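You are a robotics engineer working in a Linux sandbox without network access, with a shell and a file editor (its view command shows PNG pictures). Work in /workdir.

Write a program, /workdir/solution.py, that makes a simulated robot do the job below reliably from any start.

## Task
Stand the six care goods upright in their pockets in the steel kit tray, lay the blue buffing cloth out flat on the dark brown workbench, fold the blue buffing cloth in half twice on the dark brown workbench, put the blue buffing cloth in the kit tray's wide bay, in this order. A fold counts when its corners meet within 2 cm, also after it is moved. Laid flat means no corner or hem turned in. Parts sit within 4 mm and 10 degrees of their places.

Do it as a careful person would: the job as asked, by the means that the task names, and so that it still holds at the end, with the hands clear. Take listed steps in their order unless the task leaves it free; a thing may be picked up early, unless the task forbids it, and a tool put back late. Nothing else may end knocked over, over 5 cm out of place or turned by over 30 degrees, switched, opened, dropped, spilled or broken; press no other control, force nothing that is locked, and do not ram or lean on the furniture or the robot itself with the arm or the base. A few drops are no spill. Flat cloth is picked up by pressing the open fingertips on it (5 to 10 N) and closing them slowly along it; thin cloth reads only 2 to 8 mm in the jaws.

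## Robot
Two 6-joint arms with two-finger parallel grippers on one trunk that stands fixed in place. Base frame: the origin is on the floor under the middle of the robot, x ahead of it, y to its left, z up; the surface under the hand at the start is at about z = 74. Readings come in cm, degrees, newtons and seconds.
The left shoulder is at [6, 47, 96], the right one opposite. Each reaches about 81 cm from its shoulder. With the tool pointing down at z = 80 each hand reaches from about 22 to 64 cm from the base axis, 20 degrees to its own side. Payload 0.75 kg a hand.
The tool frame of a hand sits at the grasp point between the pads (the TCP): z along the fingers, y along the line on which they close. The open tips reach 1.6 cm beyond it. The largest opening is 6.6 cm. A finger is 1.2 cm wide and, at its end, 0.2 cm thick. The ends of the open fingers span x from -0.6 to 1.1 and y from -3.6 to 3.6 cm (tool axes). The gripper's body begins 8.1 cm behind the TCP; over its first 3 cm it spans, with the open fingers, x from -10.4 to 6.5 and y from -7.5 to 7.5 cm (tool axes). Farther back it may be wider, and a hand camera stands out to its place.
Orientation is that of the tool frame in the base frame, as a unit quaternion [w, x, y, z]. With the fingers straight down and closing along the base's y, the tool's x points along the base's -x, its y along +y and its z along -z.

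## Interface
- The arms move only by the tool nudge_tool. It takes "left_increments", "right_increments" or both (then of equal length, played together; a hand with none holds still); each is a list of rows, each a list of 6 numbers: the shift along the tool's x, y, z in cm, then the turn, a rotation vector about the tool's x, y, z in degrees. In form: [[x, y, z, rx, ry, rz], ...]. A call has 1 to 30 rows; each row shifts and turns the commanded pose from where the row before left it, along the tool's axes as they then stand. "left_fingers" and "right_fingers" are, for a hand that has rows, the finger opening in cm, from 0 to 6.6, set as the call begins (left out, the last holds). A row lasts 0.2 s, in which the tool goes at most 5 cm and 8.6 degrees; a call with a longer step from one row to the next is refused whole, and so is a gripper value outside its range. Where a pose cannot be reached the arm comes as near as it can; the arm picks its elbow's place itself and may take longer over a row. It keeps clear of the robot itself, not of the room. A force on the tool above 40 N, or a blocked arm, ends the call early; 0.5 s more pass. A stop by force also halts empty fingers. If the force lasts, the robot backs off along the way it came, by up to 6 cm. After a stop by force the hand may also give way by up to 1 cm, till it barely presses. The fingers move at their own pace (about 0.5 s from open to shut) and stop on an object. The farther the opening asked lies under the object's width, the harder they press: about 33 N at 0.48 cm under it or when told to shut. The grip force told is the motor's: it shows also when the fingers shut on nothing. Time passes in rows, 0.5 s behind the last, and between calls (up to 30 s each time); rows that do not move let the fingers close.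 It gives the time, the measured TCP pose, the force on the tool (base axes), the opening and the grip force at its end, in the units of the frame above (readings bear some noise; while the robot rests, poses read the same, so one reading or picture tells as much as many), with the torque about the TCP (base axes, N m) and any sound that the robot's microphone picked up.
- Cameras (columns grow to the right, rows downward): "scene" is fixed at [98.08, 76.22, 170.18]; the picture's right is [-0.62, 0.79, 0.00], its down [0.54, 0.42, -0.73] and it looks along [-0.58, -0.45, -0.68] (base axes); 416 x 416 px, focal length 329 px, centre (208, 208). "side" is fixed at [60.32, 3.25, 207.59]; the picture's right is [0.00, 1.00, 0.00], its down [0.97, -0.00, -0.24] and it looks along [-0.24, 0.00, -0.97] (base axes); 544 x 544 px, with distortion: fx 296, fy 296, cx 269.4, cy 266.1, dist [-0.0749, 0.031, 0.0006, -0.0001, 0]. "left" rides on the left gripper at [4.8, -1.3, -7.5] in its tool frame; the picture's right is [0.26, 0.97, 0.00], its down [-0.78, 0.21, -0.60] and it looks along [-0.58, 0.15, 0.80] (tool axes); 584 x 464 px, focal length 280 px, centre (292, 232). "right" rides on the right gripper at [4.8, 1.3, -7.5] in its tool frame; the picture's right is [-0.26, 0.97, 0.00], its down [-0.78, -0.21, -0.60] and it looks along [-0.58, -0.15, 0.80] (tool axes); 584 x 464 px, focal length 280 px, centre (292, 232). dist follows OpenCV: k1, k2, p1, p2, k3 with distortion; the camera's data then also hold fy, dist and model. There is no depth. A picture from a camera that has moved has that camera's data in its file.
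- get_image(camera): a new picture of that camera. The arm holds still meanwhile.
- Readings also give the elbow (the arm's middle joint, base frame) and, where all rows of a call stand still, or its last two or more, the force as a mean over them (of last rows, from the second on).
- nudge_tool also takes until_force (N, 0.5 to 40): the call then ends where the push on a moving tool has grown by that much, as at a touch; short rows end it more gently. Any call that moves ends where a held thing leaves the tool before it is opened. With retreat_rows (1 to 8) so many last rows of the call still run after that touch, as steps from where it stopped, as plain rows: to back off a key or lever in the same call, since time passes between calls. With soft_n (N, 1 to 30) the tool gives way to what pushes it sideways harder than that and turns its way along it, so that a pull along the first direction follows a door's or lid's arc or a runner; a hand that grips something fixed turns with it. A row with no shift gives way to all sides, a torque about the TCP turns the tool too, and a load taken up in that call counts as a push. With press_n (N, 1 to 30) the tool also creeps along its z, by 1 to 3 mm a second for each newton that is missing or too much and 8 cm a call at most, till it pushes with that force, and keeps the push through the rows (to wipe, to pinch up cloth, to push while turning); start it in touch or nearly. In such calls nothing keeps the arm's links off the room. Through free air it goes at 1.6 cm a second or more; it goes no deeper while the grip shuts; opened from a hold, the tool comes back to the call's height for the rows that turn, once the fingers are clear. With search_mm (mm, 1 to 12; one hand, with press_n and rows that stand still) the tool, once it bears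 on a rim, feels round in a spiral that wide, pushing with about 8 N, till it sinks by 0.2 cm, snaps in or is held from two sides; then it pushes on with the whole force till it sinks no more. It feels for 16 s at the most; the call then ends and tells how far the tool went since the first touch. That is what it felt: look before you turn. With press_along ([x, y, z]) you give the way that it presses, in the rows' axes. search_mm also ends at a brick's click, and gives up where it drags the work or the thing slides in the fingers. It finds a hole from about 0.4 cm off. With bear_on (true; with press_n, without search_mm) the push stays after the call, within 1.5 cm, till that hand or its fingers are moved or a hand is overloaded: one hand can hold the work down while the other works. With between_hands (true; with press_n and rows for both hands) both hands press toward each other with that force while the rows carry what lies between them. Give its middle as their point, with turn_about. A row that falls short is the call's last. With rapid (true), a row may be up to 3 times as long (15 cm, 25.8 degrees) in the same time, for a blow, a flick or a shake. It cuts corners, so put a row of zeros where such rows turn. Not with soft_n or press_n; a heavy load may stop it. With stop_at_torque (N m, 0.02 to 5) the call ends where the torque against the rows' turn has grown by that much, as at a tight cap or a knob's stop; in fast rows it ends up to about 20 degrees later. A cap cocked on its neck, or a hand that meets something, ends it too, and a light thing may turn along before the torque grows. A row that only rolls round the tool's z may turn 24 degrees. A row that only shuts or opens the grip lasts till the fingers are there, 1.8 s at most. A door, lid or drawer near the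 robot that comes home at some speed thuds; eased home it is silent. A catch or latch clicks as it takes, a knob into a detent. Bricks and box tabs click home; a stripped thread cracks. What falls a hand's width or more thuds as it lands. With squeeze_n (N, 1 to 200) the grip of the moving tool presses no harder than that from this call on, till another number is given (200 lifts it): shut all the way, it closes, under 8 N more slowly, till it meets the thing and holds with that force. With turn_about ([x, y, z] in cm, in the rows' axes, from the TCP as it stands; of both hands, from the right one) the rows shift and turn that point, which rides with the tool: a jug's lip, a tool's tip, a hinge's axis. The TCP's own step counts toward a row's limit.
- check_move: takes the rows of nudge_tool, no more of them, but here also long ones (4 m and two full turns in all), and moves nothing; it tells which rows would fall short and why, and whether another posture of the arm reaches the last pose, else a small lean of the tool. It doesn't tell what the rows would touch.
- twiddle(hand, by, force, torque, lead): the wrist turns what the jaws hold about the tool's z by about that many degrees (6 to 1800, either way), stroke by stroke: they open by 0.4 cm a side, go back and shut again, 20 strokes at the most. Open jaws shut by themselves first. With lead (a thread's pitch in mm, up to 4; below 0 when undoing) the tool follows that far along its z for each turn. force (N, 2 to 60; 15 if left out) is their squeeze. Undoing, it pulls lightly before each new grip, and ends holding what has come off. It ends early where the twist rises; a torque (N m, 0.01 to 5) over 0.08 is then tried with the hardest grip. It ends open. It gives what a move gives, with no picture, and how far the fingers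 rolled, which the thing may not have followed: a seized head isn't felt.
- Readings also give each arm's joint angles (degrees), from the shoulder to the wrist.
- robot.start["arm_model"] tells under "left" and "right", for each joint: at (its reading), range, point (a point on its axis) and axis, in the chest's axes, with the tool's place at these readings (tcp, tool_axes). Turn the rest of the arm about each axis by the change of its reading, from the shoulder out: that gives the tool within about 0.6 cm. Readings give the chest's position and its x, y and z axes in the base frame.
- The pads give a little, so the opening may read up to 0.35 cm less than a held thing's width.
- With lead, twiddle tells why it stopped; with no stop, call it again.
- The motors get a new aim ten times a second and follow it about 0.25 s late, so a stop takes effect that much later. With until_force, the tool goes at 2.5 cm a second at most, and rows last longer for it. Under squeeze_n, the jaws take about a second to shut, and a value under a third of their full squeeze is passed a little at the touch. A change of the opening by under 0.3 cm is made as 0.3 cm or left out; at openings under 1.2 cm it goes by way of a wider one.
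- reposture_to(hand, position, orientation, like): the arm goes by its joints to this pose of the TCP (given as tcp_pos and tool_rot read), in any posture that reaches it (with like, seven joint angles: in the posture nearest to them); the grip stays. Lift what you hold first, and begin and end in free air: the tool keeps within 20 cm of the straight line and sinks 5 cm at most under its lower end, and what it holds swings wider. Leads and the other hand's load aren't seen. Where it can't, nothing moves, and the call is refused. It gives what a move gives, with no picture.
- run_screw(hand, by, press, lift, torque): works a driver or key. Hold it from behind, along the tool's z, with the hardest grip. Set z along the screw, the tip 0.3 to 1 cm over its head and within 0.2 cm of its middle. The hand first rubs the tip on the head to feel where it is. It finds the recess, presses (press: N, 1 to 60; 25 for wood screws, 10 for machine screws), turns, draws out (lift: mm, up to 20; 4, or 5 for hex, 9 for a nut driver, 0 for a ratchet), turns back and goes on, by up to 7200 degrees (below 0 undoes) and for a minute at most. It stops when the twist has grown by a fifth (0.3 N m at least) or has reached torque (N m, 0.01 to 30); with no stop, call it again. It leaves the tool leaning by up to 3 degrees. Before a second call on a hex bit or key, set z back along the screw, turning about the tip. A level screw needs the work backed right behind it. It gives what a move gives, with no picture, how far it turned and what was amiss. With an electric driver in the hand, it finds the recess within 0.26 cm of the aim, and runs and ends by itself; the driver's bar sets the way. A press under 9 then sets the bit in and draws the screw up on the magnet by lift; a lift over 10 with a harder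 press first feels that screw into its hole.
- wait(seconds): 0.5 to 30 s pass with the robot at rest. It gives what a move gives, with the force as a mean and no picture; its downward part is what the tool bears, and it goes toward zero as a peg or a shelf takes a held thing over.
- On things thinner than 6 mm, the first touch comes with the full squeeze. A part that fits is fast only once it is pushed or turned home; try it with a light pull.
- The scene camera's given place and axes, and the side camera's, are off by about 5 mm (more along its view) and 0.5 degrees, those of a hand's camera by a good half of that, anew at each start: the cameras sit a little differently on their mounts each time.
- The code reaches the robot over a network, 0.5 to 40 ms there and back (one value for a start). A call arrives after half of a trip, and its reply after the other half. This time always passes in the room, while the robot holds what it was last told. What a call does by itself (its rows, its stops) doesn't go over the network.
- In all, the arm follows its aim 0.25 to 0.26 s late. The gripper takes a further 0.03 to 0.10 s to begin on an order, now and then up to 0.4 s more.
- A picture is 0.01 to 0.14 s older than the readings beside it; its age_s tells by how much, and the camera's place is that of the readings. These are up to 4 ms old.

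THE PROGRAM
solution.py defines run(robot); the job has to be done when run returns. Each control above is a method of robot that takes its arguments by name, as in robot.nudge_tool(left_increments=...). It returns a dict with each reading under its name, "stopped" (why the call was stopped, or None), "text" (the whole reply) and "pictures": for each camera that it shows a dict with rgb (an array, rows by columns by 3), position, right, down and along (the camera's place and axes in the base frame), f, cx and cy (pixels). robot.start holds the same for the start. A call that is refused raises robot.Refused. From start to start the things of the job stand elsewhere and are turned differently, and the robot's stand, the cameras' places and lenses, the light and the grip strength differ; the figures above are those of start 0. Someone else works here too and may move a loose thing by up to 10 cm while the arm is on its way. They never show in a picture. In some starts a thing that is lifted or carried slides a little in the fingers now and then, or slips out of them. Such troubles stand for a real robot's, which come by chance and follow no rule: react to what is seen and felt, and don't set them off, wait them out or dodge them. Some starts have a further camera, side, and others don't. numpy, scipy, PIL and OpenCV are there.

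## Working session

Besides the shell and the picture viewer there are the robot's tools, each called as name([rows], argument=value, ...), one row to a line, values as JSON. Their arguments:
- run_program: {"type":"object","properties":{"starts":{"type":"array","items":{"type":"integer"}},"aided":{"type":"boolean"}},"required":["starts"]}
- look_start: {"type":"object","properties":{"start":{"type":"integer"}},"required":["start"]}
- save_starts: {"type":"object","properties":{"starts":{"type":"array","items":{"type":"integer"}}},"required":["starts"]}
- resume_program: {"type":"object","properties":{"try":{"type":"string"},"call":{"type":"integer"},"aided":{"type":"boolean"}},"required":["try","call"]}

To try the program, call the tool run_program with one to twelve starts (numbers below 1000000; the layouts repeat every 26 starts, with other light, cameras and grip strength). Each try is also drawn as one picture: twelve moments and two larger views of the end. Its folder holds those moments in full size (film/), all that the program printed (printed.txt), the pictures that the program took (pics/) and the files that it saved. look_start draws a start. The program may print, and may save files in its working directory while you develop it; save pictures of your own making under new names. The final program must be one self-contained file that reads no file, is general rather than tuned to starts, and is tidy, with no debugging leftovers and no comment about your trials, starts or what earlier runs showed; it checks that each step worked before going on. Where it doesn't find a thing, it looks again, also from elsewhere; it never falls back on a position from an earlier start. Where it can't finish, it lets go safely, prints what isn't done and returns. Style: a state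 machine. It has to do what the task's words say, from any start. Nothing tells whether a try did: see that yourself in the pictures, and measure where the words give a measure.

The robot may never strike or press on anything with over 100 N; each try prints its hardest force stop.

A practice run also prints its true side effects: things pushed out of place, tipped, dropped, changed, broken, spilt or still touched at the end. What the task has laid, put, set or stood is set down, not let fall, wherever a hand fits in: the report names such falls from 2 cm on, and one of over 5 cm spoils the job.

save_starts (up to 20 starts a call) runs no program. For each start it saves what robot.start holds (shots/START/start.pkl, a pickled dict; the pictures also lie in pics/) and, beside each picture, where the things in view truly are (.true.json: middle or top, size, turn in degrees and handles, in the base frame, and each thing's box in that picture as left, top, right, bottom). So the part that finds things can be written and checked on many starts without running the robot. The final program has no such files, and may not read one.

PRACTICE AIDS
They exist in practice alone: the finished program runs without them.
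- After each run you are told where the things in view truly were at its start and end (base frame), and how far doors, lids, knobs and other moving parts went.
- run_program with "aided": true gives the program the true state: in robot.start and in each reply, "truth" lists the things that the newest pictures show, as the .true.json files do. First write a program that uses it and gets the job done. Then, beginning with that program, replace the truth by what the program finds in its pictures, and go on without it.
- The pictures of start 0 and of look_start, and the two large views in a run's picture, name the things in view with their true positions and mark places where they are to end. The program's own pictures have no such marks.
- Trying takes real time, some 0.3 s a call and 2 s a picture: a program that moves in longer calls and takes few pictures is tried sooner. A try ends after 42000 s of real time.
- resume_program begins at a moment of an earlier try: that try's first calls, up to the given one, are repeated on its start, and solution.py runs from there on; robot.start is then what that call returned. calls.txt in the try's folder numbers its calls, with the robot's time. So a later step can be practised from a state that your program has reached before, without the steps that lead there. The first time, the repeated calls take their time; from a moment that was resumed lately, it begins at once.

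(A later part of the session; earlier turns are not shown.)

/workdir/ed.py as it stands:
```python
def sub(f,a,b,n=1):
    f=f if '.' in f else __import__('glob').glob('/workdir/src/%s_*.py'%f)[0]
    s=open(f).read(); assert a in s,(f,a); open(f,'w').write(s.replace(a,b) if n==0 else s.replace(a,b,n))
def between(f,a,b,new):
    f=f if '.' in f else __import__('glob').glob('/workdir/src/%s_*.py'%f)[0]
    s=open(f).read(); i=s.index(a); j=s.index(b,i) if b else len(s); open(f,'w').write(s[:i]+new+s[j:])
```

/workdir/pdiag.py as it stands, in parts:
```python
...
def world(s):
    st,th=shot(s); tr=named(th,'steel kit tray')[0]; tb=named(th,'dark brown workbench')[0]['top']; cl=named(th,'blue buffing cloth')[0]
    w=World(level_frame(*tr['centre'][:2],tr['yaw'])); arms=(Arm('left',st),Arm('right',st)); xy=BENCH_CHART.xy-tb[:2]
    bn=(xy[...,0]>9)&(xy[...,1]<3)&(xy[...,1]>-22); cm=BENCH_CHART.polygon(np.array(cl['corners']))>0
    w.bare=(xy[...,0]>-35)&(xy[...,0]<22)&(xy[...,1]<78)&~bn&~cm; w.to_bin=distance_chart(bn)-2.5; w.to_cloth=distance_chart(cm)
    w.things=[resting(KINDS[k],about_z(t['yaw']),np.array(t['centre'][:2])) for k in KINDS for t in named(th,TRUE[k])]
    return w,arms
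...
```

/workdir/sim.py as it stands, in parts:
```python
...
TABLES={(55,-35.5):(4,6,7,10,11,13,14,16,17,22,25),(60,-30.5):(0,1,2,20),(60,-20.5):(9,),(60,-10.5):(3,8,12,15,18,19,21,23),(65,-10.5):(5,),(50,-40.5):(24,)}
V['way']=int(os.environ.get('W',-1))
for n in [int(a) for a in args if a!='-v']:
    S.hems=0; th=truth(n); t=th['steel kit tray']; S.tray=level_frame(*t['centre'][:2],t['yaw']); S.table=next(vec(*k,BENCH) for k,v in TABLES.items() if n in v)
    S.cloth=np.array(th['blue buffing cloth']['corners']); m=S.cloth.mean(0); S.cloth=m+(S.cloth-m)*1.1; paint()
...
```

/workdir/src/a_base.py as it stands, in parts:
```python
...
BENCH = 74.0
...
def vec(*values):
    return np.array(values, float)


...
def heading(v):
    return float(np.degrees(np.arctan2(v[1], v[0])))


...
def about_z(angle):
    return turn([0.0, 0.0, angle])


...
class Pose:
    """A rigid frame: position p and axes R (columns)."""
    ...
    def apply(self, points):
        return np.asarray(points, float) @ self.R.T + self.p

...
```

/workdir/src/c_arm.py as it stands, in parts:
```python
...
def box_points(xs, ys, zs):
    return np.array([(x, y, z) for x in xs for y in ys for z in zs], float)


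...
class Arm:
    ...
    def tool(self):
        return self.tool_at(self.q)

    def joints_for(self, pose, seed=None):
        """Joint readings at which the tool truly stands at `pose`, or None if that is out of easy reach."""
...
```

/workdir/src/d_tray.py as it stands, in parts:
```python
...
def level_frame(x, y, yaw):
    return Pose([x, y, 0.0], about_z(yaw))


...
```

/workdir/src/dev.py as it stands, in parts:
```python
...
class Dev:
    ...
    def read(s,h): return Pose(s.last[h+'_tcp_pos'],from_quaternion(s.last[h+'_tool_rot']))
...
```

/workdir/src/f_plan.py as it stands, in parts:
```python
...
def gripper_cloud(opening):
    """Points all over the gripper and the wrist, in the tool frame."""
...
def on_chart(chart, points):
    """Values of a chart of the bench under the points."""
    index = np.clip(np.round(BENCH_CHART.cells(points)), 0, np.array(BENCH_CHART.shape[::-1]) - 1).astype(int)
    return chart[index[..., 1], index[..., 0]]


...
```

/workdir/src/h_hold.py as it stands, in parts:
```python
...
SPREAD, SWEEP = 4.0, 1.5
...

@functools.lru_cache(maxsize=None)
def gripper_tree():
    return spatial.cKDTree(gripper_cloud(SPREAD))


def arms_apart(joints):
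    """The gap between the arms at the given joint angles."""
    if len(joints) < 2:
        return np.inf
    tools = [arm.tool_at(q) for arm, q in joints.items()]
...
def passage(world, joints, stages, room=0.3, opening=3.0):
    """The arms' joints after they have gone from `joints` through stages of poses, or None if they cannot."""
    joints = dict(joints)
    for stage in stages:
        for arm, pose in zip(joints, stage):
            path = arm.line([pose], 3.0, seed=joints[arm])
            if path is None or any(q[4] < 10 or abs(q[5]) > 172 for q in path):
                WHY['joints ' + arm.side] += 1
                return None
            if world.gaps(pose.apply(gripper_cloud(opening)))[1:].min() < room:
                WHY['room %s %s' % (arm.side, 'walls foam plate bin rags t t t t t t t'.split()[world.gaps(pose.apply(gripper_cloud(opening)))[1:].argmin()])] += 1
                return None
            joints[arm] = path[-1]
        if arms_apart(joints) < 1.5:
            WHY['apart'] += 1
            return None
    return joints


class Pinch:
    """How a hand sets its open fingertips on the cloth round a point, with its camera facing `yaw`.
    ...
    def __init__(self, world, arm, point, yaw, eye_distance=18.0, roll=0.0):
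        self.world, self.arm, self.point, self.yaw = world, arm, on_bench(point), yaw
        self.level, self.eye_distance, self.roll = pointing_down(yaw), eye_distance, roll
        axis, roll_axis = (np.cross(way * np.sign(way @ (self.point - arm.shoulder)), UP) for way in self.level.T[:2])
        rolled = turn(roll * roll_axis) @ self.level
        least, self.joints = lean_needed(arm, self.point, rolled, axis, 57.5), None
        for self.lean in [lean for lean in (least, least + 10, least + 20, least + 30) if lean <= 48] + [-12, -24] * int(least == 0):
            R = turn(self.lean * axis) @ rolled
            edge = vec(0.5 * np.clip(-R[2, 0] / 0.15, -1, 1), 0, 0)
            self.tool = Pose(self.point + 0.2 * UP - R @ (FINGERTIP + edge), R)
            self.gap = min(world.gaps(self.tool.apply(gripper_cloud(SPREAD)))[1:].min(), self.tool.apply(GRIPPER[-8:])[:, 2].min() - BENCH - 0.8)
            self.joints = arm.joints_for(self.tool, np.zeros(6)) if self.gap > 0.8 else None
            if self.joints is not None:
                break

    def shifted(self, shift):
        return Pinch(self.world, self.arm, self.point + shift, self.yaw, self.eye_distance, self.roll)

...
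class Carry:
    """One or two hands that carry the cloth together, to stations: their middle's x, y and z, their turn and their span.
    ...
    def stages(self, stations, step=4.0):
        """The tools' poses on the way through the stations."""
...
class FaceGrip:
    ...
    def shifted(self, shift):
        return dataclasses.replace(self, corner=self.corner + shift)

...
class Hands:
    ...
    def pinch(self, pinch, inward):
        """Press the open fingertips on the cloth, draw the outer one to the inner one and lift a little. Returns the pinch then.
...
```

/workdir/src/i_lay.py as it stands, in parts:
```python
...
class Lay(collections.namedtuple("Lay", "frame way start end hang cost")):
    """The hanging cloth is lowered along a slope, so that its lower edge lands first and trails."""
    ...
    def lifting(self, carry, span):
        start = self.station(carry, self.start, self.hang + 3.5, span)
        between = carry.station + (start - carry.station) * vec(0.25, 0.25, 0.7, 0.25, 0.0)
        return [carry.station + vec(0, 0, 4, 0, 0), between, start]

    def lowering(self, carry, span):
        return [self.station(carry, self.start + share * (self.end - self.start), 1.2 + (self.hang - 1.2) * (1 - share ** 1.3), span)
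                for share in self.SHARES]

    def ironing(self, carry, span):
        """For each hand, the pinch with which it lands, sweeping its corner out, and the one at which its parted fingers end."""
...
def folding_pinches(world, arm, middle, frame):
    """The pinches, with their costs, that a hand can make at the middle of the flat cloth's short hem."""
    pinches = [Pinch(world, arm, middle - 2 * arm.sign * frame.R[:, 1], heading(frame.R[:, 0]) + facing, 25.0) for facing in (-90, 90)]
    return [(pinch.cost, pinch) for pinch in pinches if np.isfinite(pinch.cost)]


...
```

```bash
cd /workdir && python3 - <<'E'
from ed import *
sub('h','''@functools.lru_cache(maxsize=None)
def gripper_tree''','''@functools.lru_cache(maxsize=None)
def snug_cloud(opening):
    """The gripper's points without the corners of its body's bounds, which its rail and its brackets leave empty."""
    cloud = gripper_cloud(opening)
    return cloud[(np.abs(cloud[:, :2]) < (4.3, 3.1)).any(1)]


@functools.lru_cache(maxsize=None)
def gripper_tree''')
sub('h','pose.apply(gripper_cloud(opening))','pose.apply(snug_cloud(opening))',0)
sub('h','self.tool.apply(gripper_cloud(SPREAD))','self.tool.apply(snug_cloud(SPREAD))')
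E
for w in 1 -1; do W=$w python3 -u sim.py 17 | sed 's/array//g; s/np.float64//g' | cut -c1-220; done; python3 -u t_17.py 17 | sed 's/array//g; s/np.float64//g' | cut -c1-250 | grep  "way" | sed -n '1,6p;15,24p'
```

```text
== layout 17 tray [36.3 13.6] 91 table [ 55.  -35.5]
PULL [ 27.83 -12.63] right 61
 plan [34.8 -4.6] [ 39.2 -47. ] [(([34.05, -9.1 ]), -39, 17.0), (([ 38.95, -42.25]), 6, 0.0)] lay [ 38.5 -25. ] 0 -1 hang 22.0 cost 18.6 ends
  why {'joints left': 4, 'room left t': 1, 'room left plate': 2, 'room right bin': 1}
TROUBLE cramped [ 38.4 -25.   74. ]
 plan [27.2 -1.2] [ 27.2 -48.8] [(([27.7 , -5.45]), 0, 0.0), (([ 27.7, -44.3]), 0, 0.0)] lay [ 35.5 -26.5] 0 -1 hang 22.0 cost 15.6 ends
  why {'room left walls': 2, 'room left foam': 1, 'room left t': 1, 'room left plate': 1}
TROUBLE cramped [ 35.4 -26.4  74. ]
 plan [24.2 -2.6] [ 24.2 -50.2] [(([26.7 , -6.35]), 225, 20.0), (([ 24.7, -45.7]), 0, -12)] lay [ 38.5 -25. ] 0 -1 hang 22.0 cost 21.6 ends
  why {'room left t': 6, 'room left plate': 2, 'joints left': 2, 'room left walls': 1}
TROUBLE cramped [ 38.4 -25.   74. ]
 plan [27.2 -1.2] [ 27.2 -48.8] [(([27.7 , -5.45]), 0, 0.0), (([ 27.7, -44.3]), 0, 0.0)] lay [ 35.5 -26.5] 0 -1 hang 22.0 cost 18.7 ends
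  why {'room left walls': 2, 'room left foam': 1, 'room left t': 2, 'room left plate': 1}
END 0 {'spread': 6, 'pull': 1} calls 148 sim 278 cpu 23
== layout 17 tray [36.3 13.6] 91 table [ 55.  -35.5]
PULL [ 27.83 -12.63] right 61
 plan [34.8 -4.6] [ 39.2 -47. ] [(([34.05, -9.1 ]), -39, 17.0), (([ 38.95, -42.25]), 6, 0.0)] lay [ 38.5 -25. ] 0 -1 hang 22.0 cost 18.6 ends
  why {'joints left': 4, 'room left t': 1, 'room left plate': 2, 'room right bin': 1}
TROUBLE cramped [ 38.4 -25.   74. ]
 plan [27.2 -1.2] [ 27.2 -48.8] [(([27.7 , -5.45]), 0, 0.0), (([ 27.7, -44.3]), 0, 0.0)] lay [ 35.5 -26.5] 0 -1 hang 22.0 cost 15.6 ends
  why {'room left walls': 2, 'room left foam': 1, 'room left t': 1, 'room left plate': 1}
TROUBLE cramped [ 35.4 -26.4  74. ]
 plan [24.2 -2.6] [ 24.2 -50.2] [(([26.7 , -6.35]), 225, 20.0), (([ 24.7, -45.7]), 0, -12)] lay [ 38.5 -25. ] 0 -1 hang 22.0 cost 21.6 ends
  why {'room left t': 6, 'room left plate': 2, 'joints left': 2, 'room left walls': 1}
TROUBLE cramped [ 38.4 -25.   74. ]
 plan [27.2 -1.2] [ 27.2 -48.8] [(([27.7 , -5.45]), 0, 0.0), (([ 27.7, -44.3]), 0, 0.0)] lay [ 35.5 -26.5] 0 -1 hang 22.0 cost 18.7 ends
  why {'room left walls': 2, 'room left foam': 1, 'room left t': 2, 'room left plate': 1}
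END 0 {'spread': 6, 'pull': 1} calls 148 sim 278 cpu 23
  way 1 [ 38.5 -22. ] 0 drag 4 13.9 [0, 1, 1] ['00000000', '22222222'] False {}
  way 1 [ 40. -22.] 6 drag 4 20.7 [0, 1, 1] ['00000000', '21122212'] False {}
  way 1 [ 41.5 -20.5] 0 drag 4 22.1 [0, 0, 0] ['00000000', '21122212'] False {}
  way 1 [ 38.5 -25. ] 0 drag 4 22.9 [0, 0, 0] ['00000000', '22222222'] False {}
  way 1 [ 40. -25.] 6 drag 4 25.0 [1, 1, 0] ['00000000', '21122212'] False {}
  way 1 [ 40. -22.] -6 drag 4 29.9 [0, 0, 0] ['00000000', '22222222'] False {}
  way -1 [ 37.  -20.5] 0 drag 4 12.1 [1, 2, 0] ['10011001', '20002000'] False {}
  way -1 [ 37. -22.] 6 drag 4 13.9 [1, 2, 1] ['20011001', '22001001'] False {}
  way -1 [ 37. -25.] 6 drag 4 20.3 [1, 1, 1] ['00011000', '22001201'] False {}
  way -1 [ 37.  -23.5] 0 drag 4 22.1 [0, 0, 1] ['20012002', '20000000'] False {}
  way -1 [ 37. -22.] -6 drag 4 30.1 [1, 1, 0] ['10001001', '20002000'] False {}
  way -1 [ 37. -28.] 6 drag 4 32.3 [1, 1, 1] ['00000000', '22002201'] False {}
  way -1 [ 37.  -26.5] 0 drag 4 34.5 [1, 1, 1] ['10001000', '20000000'] False {}
  way -1 [ 40. -22.] -6 drag 4 39.0 [0, 0, 0] ['11220122', '22002000'] False {}
  way -1 [ 37. -25.] -6 drag 4 42.3 [0, 0, 0] ['20011102', '20000000'] False {}
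  way -1 [ 37.  -29.5] 0 drag 4 46.6 [1, 1, 1] ['00000000', '20001000'] False {}
```

```bash
cd /workdir && python3 - <<'E'
from ed import *
sub('h','[-12, -24] * int','[-5, -12, -24] * int')
E
cat > t_17.py <<'E'
import sys
src=open('sim.py').read()
hook='''
_ps=plan_spreading
def plan_spreading(world,arms,sheet,ends,is_hem,turn_over=False):
    if is_hem:
        for yaw in (-12,-6,0,6,12):
          print('yaw',yaw)
          for x in np.arange(37,45,1.5):
            o=''
            for y in np.arange(-20.5,-31,-1.5):
                lay=Lay(Pose(vec(x,y,BENCH),about_z(yaw)),-1,16.95,-13.05,26,0)
                carry=Carry([Pinch(world,a,lay.frame.apply((lay.end,a.sign*15.5,0)),yaw) for a in arms])
                st=lay.ironing(carry,30.3)
                room=on_chart(world.room,lay.frame.apply(box_points(np.linspace(-14.6,14.6,5),np.linspace(-19.4,19.4,9),(0,)))).min()
                o+='  %4.1f '%room+''.join('%d'%len(folding_pinches(world, arms[0], lay.frame.apply((0, yy, 0)), lay.frame)) for yy in (18.4,19.4,20.4))+'/'+''.join('abc'[int(s[0].roll)//7] if all(p.joints is not None for p in s) else '-' for s in st)
                j={a:a.joints_for(p,np.zeros(6)) for a,p in zip(arms,carry.stages(lay.lifting(carry,28))[-1])}; carry.station=lay.lifting(carry,28)[-1]
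                o+='Y' if all(q is not None for q in j.values()) and all(passage(world,j,carry.stages(lay.lowering(carry,sp),6.0)) for sp in(27,33.3)) else '.'
            print(x,o)
        sys.exit()
    return _ps(world,arms,sheet,ends,is_hem,turn_over)
'''
exec(src.replace("V['way']=",hook+"V['way']="))
E
python3 -u t_17.py 17 | tail -35
```

```text
yaw -12
37.0    0.0 000/--.   0.0 000/--.   0.0 000/--.   0.0 000/b-.   0.0 000/b-.   0.0 000/c-.   0.0 000/c-.
38.5    0.0 000/-a.   0.0 000/-a.   1.0 000/-a.   1.0 000/aa.   1.0 000/ba.   1.0 000/ba.   1.0 000/ca.
40.0    0.0 000/-a.   0.0 000/-a.   1.1 000/-a.   2.3 000/aa.   2.3 000/aa.   2.3 000/ba.   2.3 000/ca.
41.5    0.0 000/-a.   0.0 000/-a.   1.1 000/-a.   2.7 000/aa.   3.5 000/aa.   3.1 000/ba.   3.1 000/ba.
43.0    0.0 000/-a.   0.0 000/-a.   1.3 000/-a.   2.7 000/aa.   2.2 000/aa.   1.7 000/ba.   1.7 000/ba.
44.5    0.0 000/-a.   0.0 000/-a.   1.1 000/-a.   1.1 000/aa.   0.7 000/aa.   0.2 000/ba.   0.2 000/ba.
yaw -6
37.0    0.0 100/-a.   1.0 110/-aY   1.1 011/-aY   1.1 000/baY   1.1 000/ca.   1.1 000/-a.   1.1 001/-a.
38.5    0.0 000/-a.   1.0 000/-aY   2.3 000/baY   2.7 100/ba.   2.7 000/ca.   2.7 000/ca.   2.7 000/-a.
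40.0    0.0 000/-a.   1.0 000/-aY   2.3 000/aa.   3.8 000/ba.   4.0 000/ca.   4.0 000/ca.   4.0 000/-a.
41.5    0.0 000/-aY   1.0 000/-a.   2.3 000/aa.   3.2 000/ba.   3.2 000/ba.   3.2 000/ca.   2.9 000/ca.
43.0    0.0 000/-a.   1.0 000/-a.   2.3 000/aa.   1.9 000/aa.   1.9 000/ba.   1.8 000/ca.   1.3 000/ca.
44.5    0.0 000/-a.   1.0 000/-a.   0.8 000/aa.   0.4 000/aa.   0.4 000/ba.   0.4 000/ca.   0.0 000/ca.
yaw 0
37.0    1.0 120/-aY   1.9 112/-aY   1.9 001/ba.   2.2 110/-a.   1.9 111/-a.   1.9 111/-a.   2.2 111/-a.
38.5    1.0 110/-aY   2.3 011/-aY   3.2 000/baY   3.5 000/caY   3.2 110/-a.   3.2 111/-a.   3.6 111/-a.
40.0    1.0 000/-aY   2.3 000/baY   3.6 000/baY   4.2 001/caY   4.2 000/ca.   4.2 110/-a.   4.2 011/-a.
41.5    1.0 000/-aY   2.3 000/baY   2.9 000/baY   2.9 000/ca.   2.9 100/ca.   2.9 011/-a.   2.9 000/-a.
43.0    1.0 000/-aY   1.3 000/aaY   1.3 000/ba.   1.3 000/ca.   1.3 000/ca.   1.3 000/-a.   1.3 000/-a.
44.5    0.0 000/-aY   0.0 000/aa.   0.0 000/ba.   0.0 000/ba.   0.0 000/ca.   0.0 000/-a.   0.0 000/-a.
yaw 6
37.0    0.2 211/-aY   1.1 121/ba.   1.1 112/-a.   1.0 111/-a.   1.0 111/-a.   1.0 111/-a.   0.6 111/-a.
38.5    0.4 221/-aY   1.9 112/ba.   2.6 111/-a.   2.5 111/-a.   2.5 111/-a.   2.2 111/-a.   1.9 111/-a.
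40.0    0.6 110/-aY   2.1 011/baY   2.3 101/-a.   2.3 110/-a.   2.3 111/-a.   2.3 111/-a.   2.3 111/-a.
41.5    0.6 110/-aY   1.0 011/baY   1.0 000/caY   1.0 000/-aY   1.0 110/-aY   1.0 111/-a.   1.0 111/-a.
43.0    0.0 000/baY   0.0 000/baY   0.0 000/caY   0.0 111/caY   0.0 110/-a.   0.0 110/-a.   0.0 011/-a.
44.5    0.0 000/baY   0.0 000/baY   0.0 000/caY   0.0 000/ca.   0.0 100/-a.   0.0 011/-a.   0.0 000/-a.
yaw 12
37.0    0.0 211/-a.   0.0 221/-a.   0.0 122/-a.   0.0 112/-a.   0.0 111/-a.   0.0 111/-a.   0.0 111/-a.
38.5    0.0 210/-a.   0.2 121/-a.   1.0 112/-a.   1.0 111/-a.   0.9 111/-a.   0.8 111/-a.   0.8 111/-a.
40.0    0.0 220/-aY   0.6 122/-a.   0.6 111/-a.   0.6 111/-a.   0.6 111/-a.   0.6 111/-a.   0.6 111/-a.
41.5    0.0 110/-aY   0.0 112/-a.   0.0 111/-a.   0.0 111/-a.   0.0 111/-a.   0.0 111/-a.   0.0 111/-a.
43.0    0.0 100/-aY   0.0 010/caY   0.0 110/-aY   0.0 111/-aY   0.0 111/-aY   0.0 111/-aY   0.0 111/-a.
44.5    0.0 100/caY   0.0 110/caY   0.0 000/-aY   0.0 100/-aY   0.0 111/-aY   0.0 111/-a.   0.0 011/-aY
```

```bash
cd /workdir && python3 - <<'E'
from ed import *
between('i','''    pinches = [Pinch(world, arm, middle - 2 *''','def long_hems','''    for inset in (2.0, 2.8, 1.4):
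        pinches = [Pinch(world, arm, middle - inset * arm.sign * frame.R[:, 1], heading(frame.R[:, 0]) + facing, 25.0) for facing in (-90, 90)]
        if any(np.isfinite(pinch.cost) for pinch in pinches):
            break
    return [(pinch.cost, pinch) for pinch in pinches if np.isfinite(pinch.cost)]


''')
E
for w in 1 -1; do W=$w python3 -u sim.py 17 | sed 's/array//g; s/np.float64//g' | cut -c1-220; done
```

```text
== layout 17 tray [36.3 13.6] 91 table [ 55.  -35.5]
PULL [ 27.83 -12.63] right 61
 plan [34.8 -4.6] [ 39.2 -47. ] [(([34.05, -9.1 ]), -39, 17.0), (([ 38.95, -42.25]), 6, 0.0)] lay [ 38.5 -25. ] 0 -1 hang 22.0 cost 18.6 ends
  why {'joints left': 4, 'room left t': 1, 'room left plate': 2, 'room right bin': 1}
 plan [27.22 -1.22] [ 50.   -31.78] [(([28.22, -6.22]), -8, 2.0), (([ 47.  , -29.28]), 37, 0.0)] lay [ 37. -22.] -6 -1 hang 26.0 cost 30.1 over
  why {'room left plate': 2}
TROUBLE cramped [ 37.01 -21.99  74.  ]
TROUBLE cramped [ 37.01 -21.99  74.  ]
  why {'room left plate': 4, 'joints left': 4, 'joints right': 1}
PULL [53.6  -4.46] right -6
TROUBLE cramped [ 33.68 -29.55  74.  ]
  why {'joints left': 59, 'room left t': 13, 'room left plate': 13, 'room right bin': 2, 'room left walls': 2, 'joints right': 7}
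PULL [35.61 -8.81] right 45
END 0 {'spread': 6, 'pull': 3} calls 130 sim 253 cpu 29
== layout 17 tray [36.3 13.6] 91 table [ 55.  -35.5]
PULL [ 27.83 -12.63] right 61
 plan [34.8 -4.6] [ 39.2 -47. ] [(([34.05, -9.1 ]), -39, 17.0), (([ 38.95, -42.25]), 6, 0.0)] lay [ 38.5 -25. ] 0 -1 hang 22.0 cost 18.6 ends
  why {'joints left': 4, 'room left t': 1, 'room left plate': 2, 'room right bin': 1}
 plan [27.22 -1.22] [ 50.   -31.78] [(([28.22, -6.22]), -8, 2.0), (([ 47.  , -29.28]), 37, 0.0)] lay [ 37. -22.] -6 -1 hang 26.0 cost 30.1 over
  why {'room left plate': 2}
TROUBLE cramped [ 37.01 -21.99  74.  ]
TROUBLE cramped [ 37.01 -21.99  74.  ]
  why {'room left plate': 4, 'joints left': 4, 'joints right': 1}
PULL [53.6  -4.46] right -6
TROUBLE cramped [ 33.68 -29.55  74.  ]
  why {'joints left': 59, 'room left t': 13, 'room left plate': 13, 'room right bin': 2, 'room left walls': 2, 'joints right': 7}
PULL [35.61 -8.81] right 45
END 0 {'spread': 6, 'pull': 3} calls 130 sim 253 cpu 28
```

```bash
cd /workdir; python3 - <<'E'
from ed import *
sub('sim.py',"S.tray=level_frame(*t['centre'][:2],t['yaw'])","S.tray=level_frame(*t['centre'][:2],t['yaw']).shifted(vec(0,float(os.environ.get('D',0)),0))")
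E
(for w in 1 -1; do D=4.2 W=$w python3 -u sim.py 17 | sed 's/array//g; s/np.float64//g' | cut -c1-200; done > /tmp/a.txt &  for w in 1 -1; do D=9 W=$w python3 -u sim.py 17 | sed 's/array//g; s/np.float64//g' | cut -c1-200; done > /tmp/b.txt; wait); cat /tmp/a.txt /tmp/b.txt | grep -v why
```

```text
== layout 17 tray [36.3 17.8] 91 table [ 55.  -35.5]
PULL [ 27.83 -12.63] right 61
 plan [35.6  0.2] [ 35.6 -42.8] [(([34.35, -4.05]), -45, 4.0), (([ 35.6 , -38.05]), 0, 0.0)] lay [ 37.  -23.5] 0 1 hang 22.0 cost 9.9 ends
 plan [48.74  0.2 ] [ 25.63 -30.23] [(([45.49, -3.55]), -60, 20.0), (([ 28.63, -27.73]), -37, 0.0)] lay [ 38.5 -19. ] 0 -1 hang 26.0 cost 6.3 hem
 plan [23.8  -3.66] [53.2  0.2] [(([27.55, -4.66]), 75, 0.0), (([49.45, -1.3 ]), 75, 23.0)] lay [ 38.5 -19. ] 0 -1 hang 26.0 cost 6.3 over
FOLD1 [(([38.5, -1.6]), -90, 5.0), (([ 38.5, -36.4]), 90, 0.0)] lay [ 41.5 -28. ] 6 1 cost 10.7
FOLD2 [ 36.17 -48.07] [32.14 -9.38] -90 0 0.0
FOLD2 gap 0.0 over 0.0
DRAG right [ 40.91 -18.79] [ 32.5 -23.5] -6
STOW [ 24.8 -13.4] 90 0 left 28.0 chi 1.0
BAY beyond [-2.21 -2.54] gap 0.0
END 4 {'spread': 4, 'pull': 1, 'first fold': 1, 'second fold': 1, 'stow': 2} calls 206 sim 394 cpu 22
== layout 17 tray [36.3 17.8] 91 table [ 55.  -35.5]
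PULL [ 27.83 -12.63] right 61
 plan [35.6  0.2] [ 35.6 -42.8] [(([34.35, -4.05]), -45, 4.0), (([ 35.6 , -38.05]), 0, 0.0)] lay [ 37.  -23.5] 0 1 hang 22.0 cost 9.9 ends
 plan [48.74  0.2 ] [ 25.63 -30.23] [(([45.49, -3.55]), -60, 20.0), (([ 28.63, -27.73]), -37, 0.0)] lay [ 38.5 -19. ] 0 -1 hang 26.0 cost 6.3 hem
 plan [23.8  -3.66] [53.2  0.2] [(([27.55, -4.66]), 75, 0.0), (([49.45, -1.3 ]), 75, 23.0)] lay [ 38.5 -19. ] 0 -1 hang 26.0 cost 6.3 over
FOLD1 [(([38.5, -1.6]), -90, 5.0), (([ 38.5, -36.4]), 90, 0.0)] lay [ 35.5 -25. ] 6 -1 cost 5.8
FOLD2 [ 44.85 -43.6 ] [40.83 -4.92] -90 0 0.0
FOLD2 gap 0.0 over 0.0
DRAG right [ 34.18 -15.93] [ 32.5 -25. ] 0
STOW [ 39.06 -13.93] 90 0 left 36.0 chi -1.0
BAY beyond [-2.21 -2.54] gap 0.0
END 4 {'spread': 4, 'pull': 1, 'first fold': 1, 'second fold': 1, 'stow': 2} calls 207 sim 393 cpu 22
== layout 17 tray [36.3 22.6] 91 table [ 55.  -35.5]
PULL [ 27.83 -12.63] right 61
 plan [36.4  1.4] [ 40.8 -41. ] [(([35.65, -3.1 ]), -39, 4.0), (([ 40.55, -36.25]), 6, 0.0)] lay [ 37.  -17.5] 0 1 hang 22.0 cost 9.5 ends
 plan [48.42  6.38] [ 25.6  -24.04] [(([45.42,  2.38]), -59, 7.0), (([ 28.6 , -21.54]), -37, 0.0)] lay [ 43. -13.] 18 -1 hang 26.0 cost 4.4 hem
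TROUBLE cramped [ 43.04 -12.98  74.  ]
 plan [26.6  2. ] [ 63. -27.] [(([29.6, -0.5]), 231, 0.0), (([ 60.5, -24. ]), 6, 40.0)] lay [ 41.5 -20.5] -6 1 hang 22.0 cost 5.3 ends
 plan [55.54  2.  ] [ 29.4  -25.95] [(([52.54, -1.5 ]), -43, 29.0), (([ 32.9 , -23.95]), -43, 0.0)] lay [ 38.5 -13. ] 0 -1 hang 26.0 cost 6.3 hem
FOLD1 [(([38.5,  4.4]), -90, 0.0), (([ 38.5, -30.4]), 90, 0.0)] lay [ 41.5 -28. ] 6 1 cost 7.0
FOLD2 [ 36.17 -48.07] [32.14 -9.38] -90 0 0.0
FOLD2 gap 0.0 over 0.0
STOW [32.15 -9.39] 90 0 left 26.0 chi 0.9999999999999999
BAY beyond [-2.01 -2.55] gap 0.0
END 4 {'spread': 5, 'pull': 1, 'first fold': 1, 'second fold': 1, 'stow': 1} calls 233 sim 437 cpu 16
== layout 17 tray [36.3 22.6] 91 table [ 55.  -35.5]
PULL [ 27.83 -12.63] right 61
 plan [36.4  1.4] [ 40.8 -41. ] [(([35.65, -3.1 ]), -39, 4.0), (([ 40.55, -36.25]), 6, 0.0)] lay [ 37.  -17.5] 0 1 hang 22.0 cost 9.5 ends
 plan [48.42  6.38] [ 25.6  -24.04] [(([45.42,  2.38]), -59, 7.0), (([ 28.6 , -21.54]), -37, 0.0)] lay [ 43. -13.] 18 -1 hang 26.0 cost 4.4 hem
TROUBLE cramped [ 43.04 -12.98  74.  ]
 plan [26.6  2. ] [ 63. -27.] [(([29.6, -0.5]), 231, 0.0), (([ 60.5, -24. ]), 6, 40.0)] lay [ 41.5 -20.5] -6 1 hang 22.0 cost 5.3 ends
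 plan [55.54  2.  ] [ 29.4  -25.95] [(([52.54, -1.5 ]), -43, 29.0), (([ 32.9 , -23.95]), -43, 0.0)] lay [ 38.5 -13. ] 0 -1 hang 26.0 cost 6.3 hem
FOLD1 [(([38.5,  4.4]), -90, 0.0), (([ 38.5, -30.4]), 90, 0.0)] lay [ 37. -28.] 6 -1 cost 7.6
FOLD2 [ 46.46 -46.61] [42.25 -7.92] -90 0 0.0
FOLD2 gap 0.0 over 0.0
STOW [42.24 -7.92] 90 0 left 23.0 chi -1.0
BAY beyond [-2.01 -2.55] gap 0.0
END 4 {'spread': 5, 'pull': 1, 'first fold': 1, 'second fold': 1, 'stow': 1} calls 234 sim 439 cpu 17
```

```bash
cd /workdir && ls && wc -l src/*.py && cat mk.sh && cat opts.txt && cat ed.py
```

```text
allsim.sh
an.py
av.py
bak
bay.py
bv.py
cl.sh
curl.py
cv.py
dry.py
ed.py
exp
f1.py
fit1.py
fit2.py
fit3.py
fit4.py
fl.py
flats.py
lay.py
look.sh
mk.sh
mkstate.py
mont.py
mouth.py
multi.sh
mv.py
o.sh
off.py
ofl.py
opts.txt
out.txt
pdiag.py
pics
plan_test.py
runs
sc.py
sc2.py
sh.py
shots
show.sh
sidecrop.py
sim.py
sm.sh
solution.py
src
ss.py
st.py
start0
sv.py
t.py
t1.py
t2.py
t3.py
t4.py
t5.py
t6.py
t_17.py
t_c.py
t_g.py
t_h.py
t_w.py
tsheet.py
tv.py
two.py
v
variants.txt
wv.py
z.py
zm.py
zv.py
   187 src/a_base.py
   192 src/b_cam.py
   373 src/c_arm.py
   297 src/d_tray.py
    36 src/dev.py
    86 src/dev2.py
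   143 src/dev3.py
   239 src/e_goods.py
   359 src/f_plan.py
   220 src/g_sheet.py
   460 src/h_hold.py
   346 src/i_lay.py
   419 src/j_job.py
   377 src/k_cloth.py
  3734 total
#!/bin/bash
cat "$@" > solution.py; python3 -c "import ast;ast.parse(open('solution.py').read())"
goods=0,gate=0,real=2700
def sub(f,a,b,n=1):
    f=f if '.' in f else __import__('glob').glob('/workdir/src/%s_*.py'%f)[0]
    s=open(f).read(); assert a in s,(f,a); open(f,'w').write(s.replace(a,b) if n==0 else s.replace(a,b,n))
def between(f,a,b,new):
    f=f if '.' in f else __import__('glob').glob('/workdir/src/%s_*.py'%f)[0]
    s=open(f).read(); i=s.index(a); j=s.index(b,i) if b else len(s); open(f,'w').write(s[:i]+new+s[j:])
```

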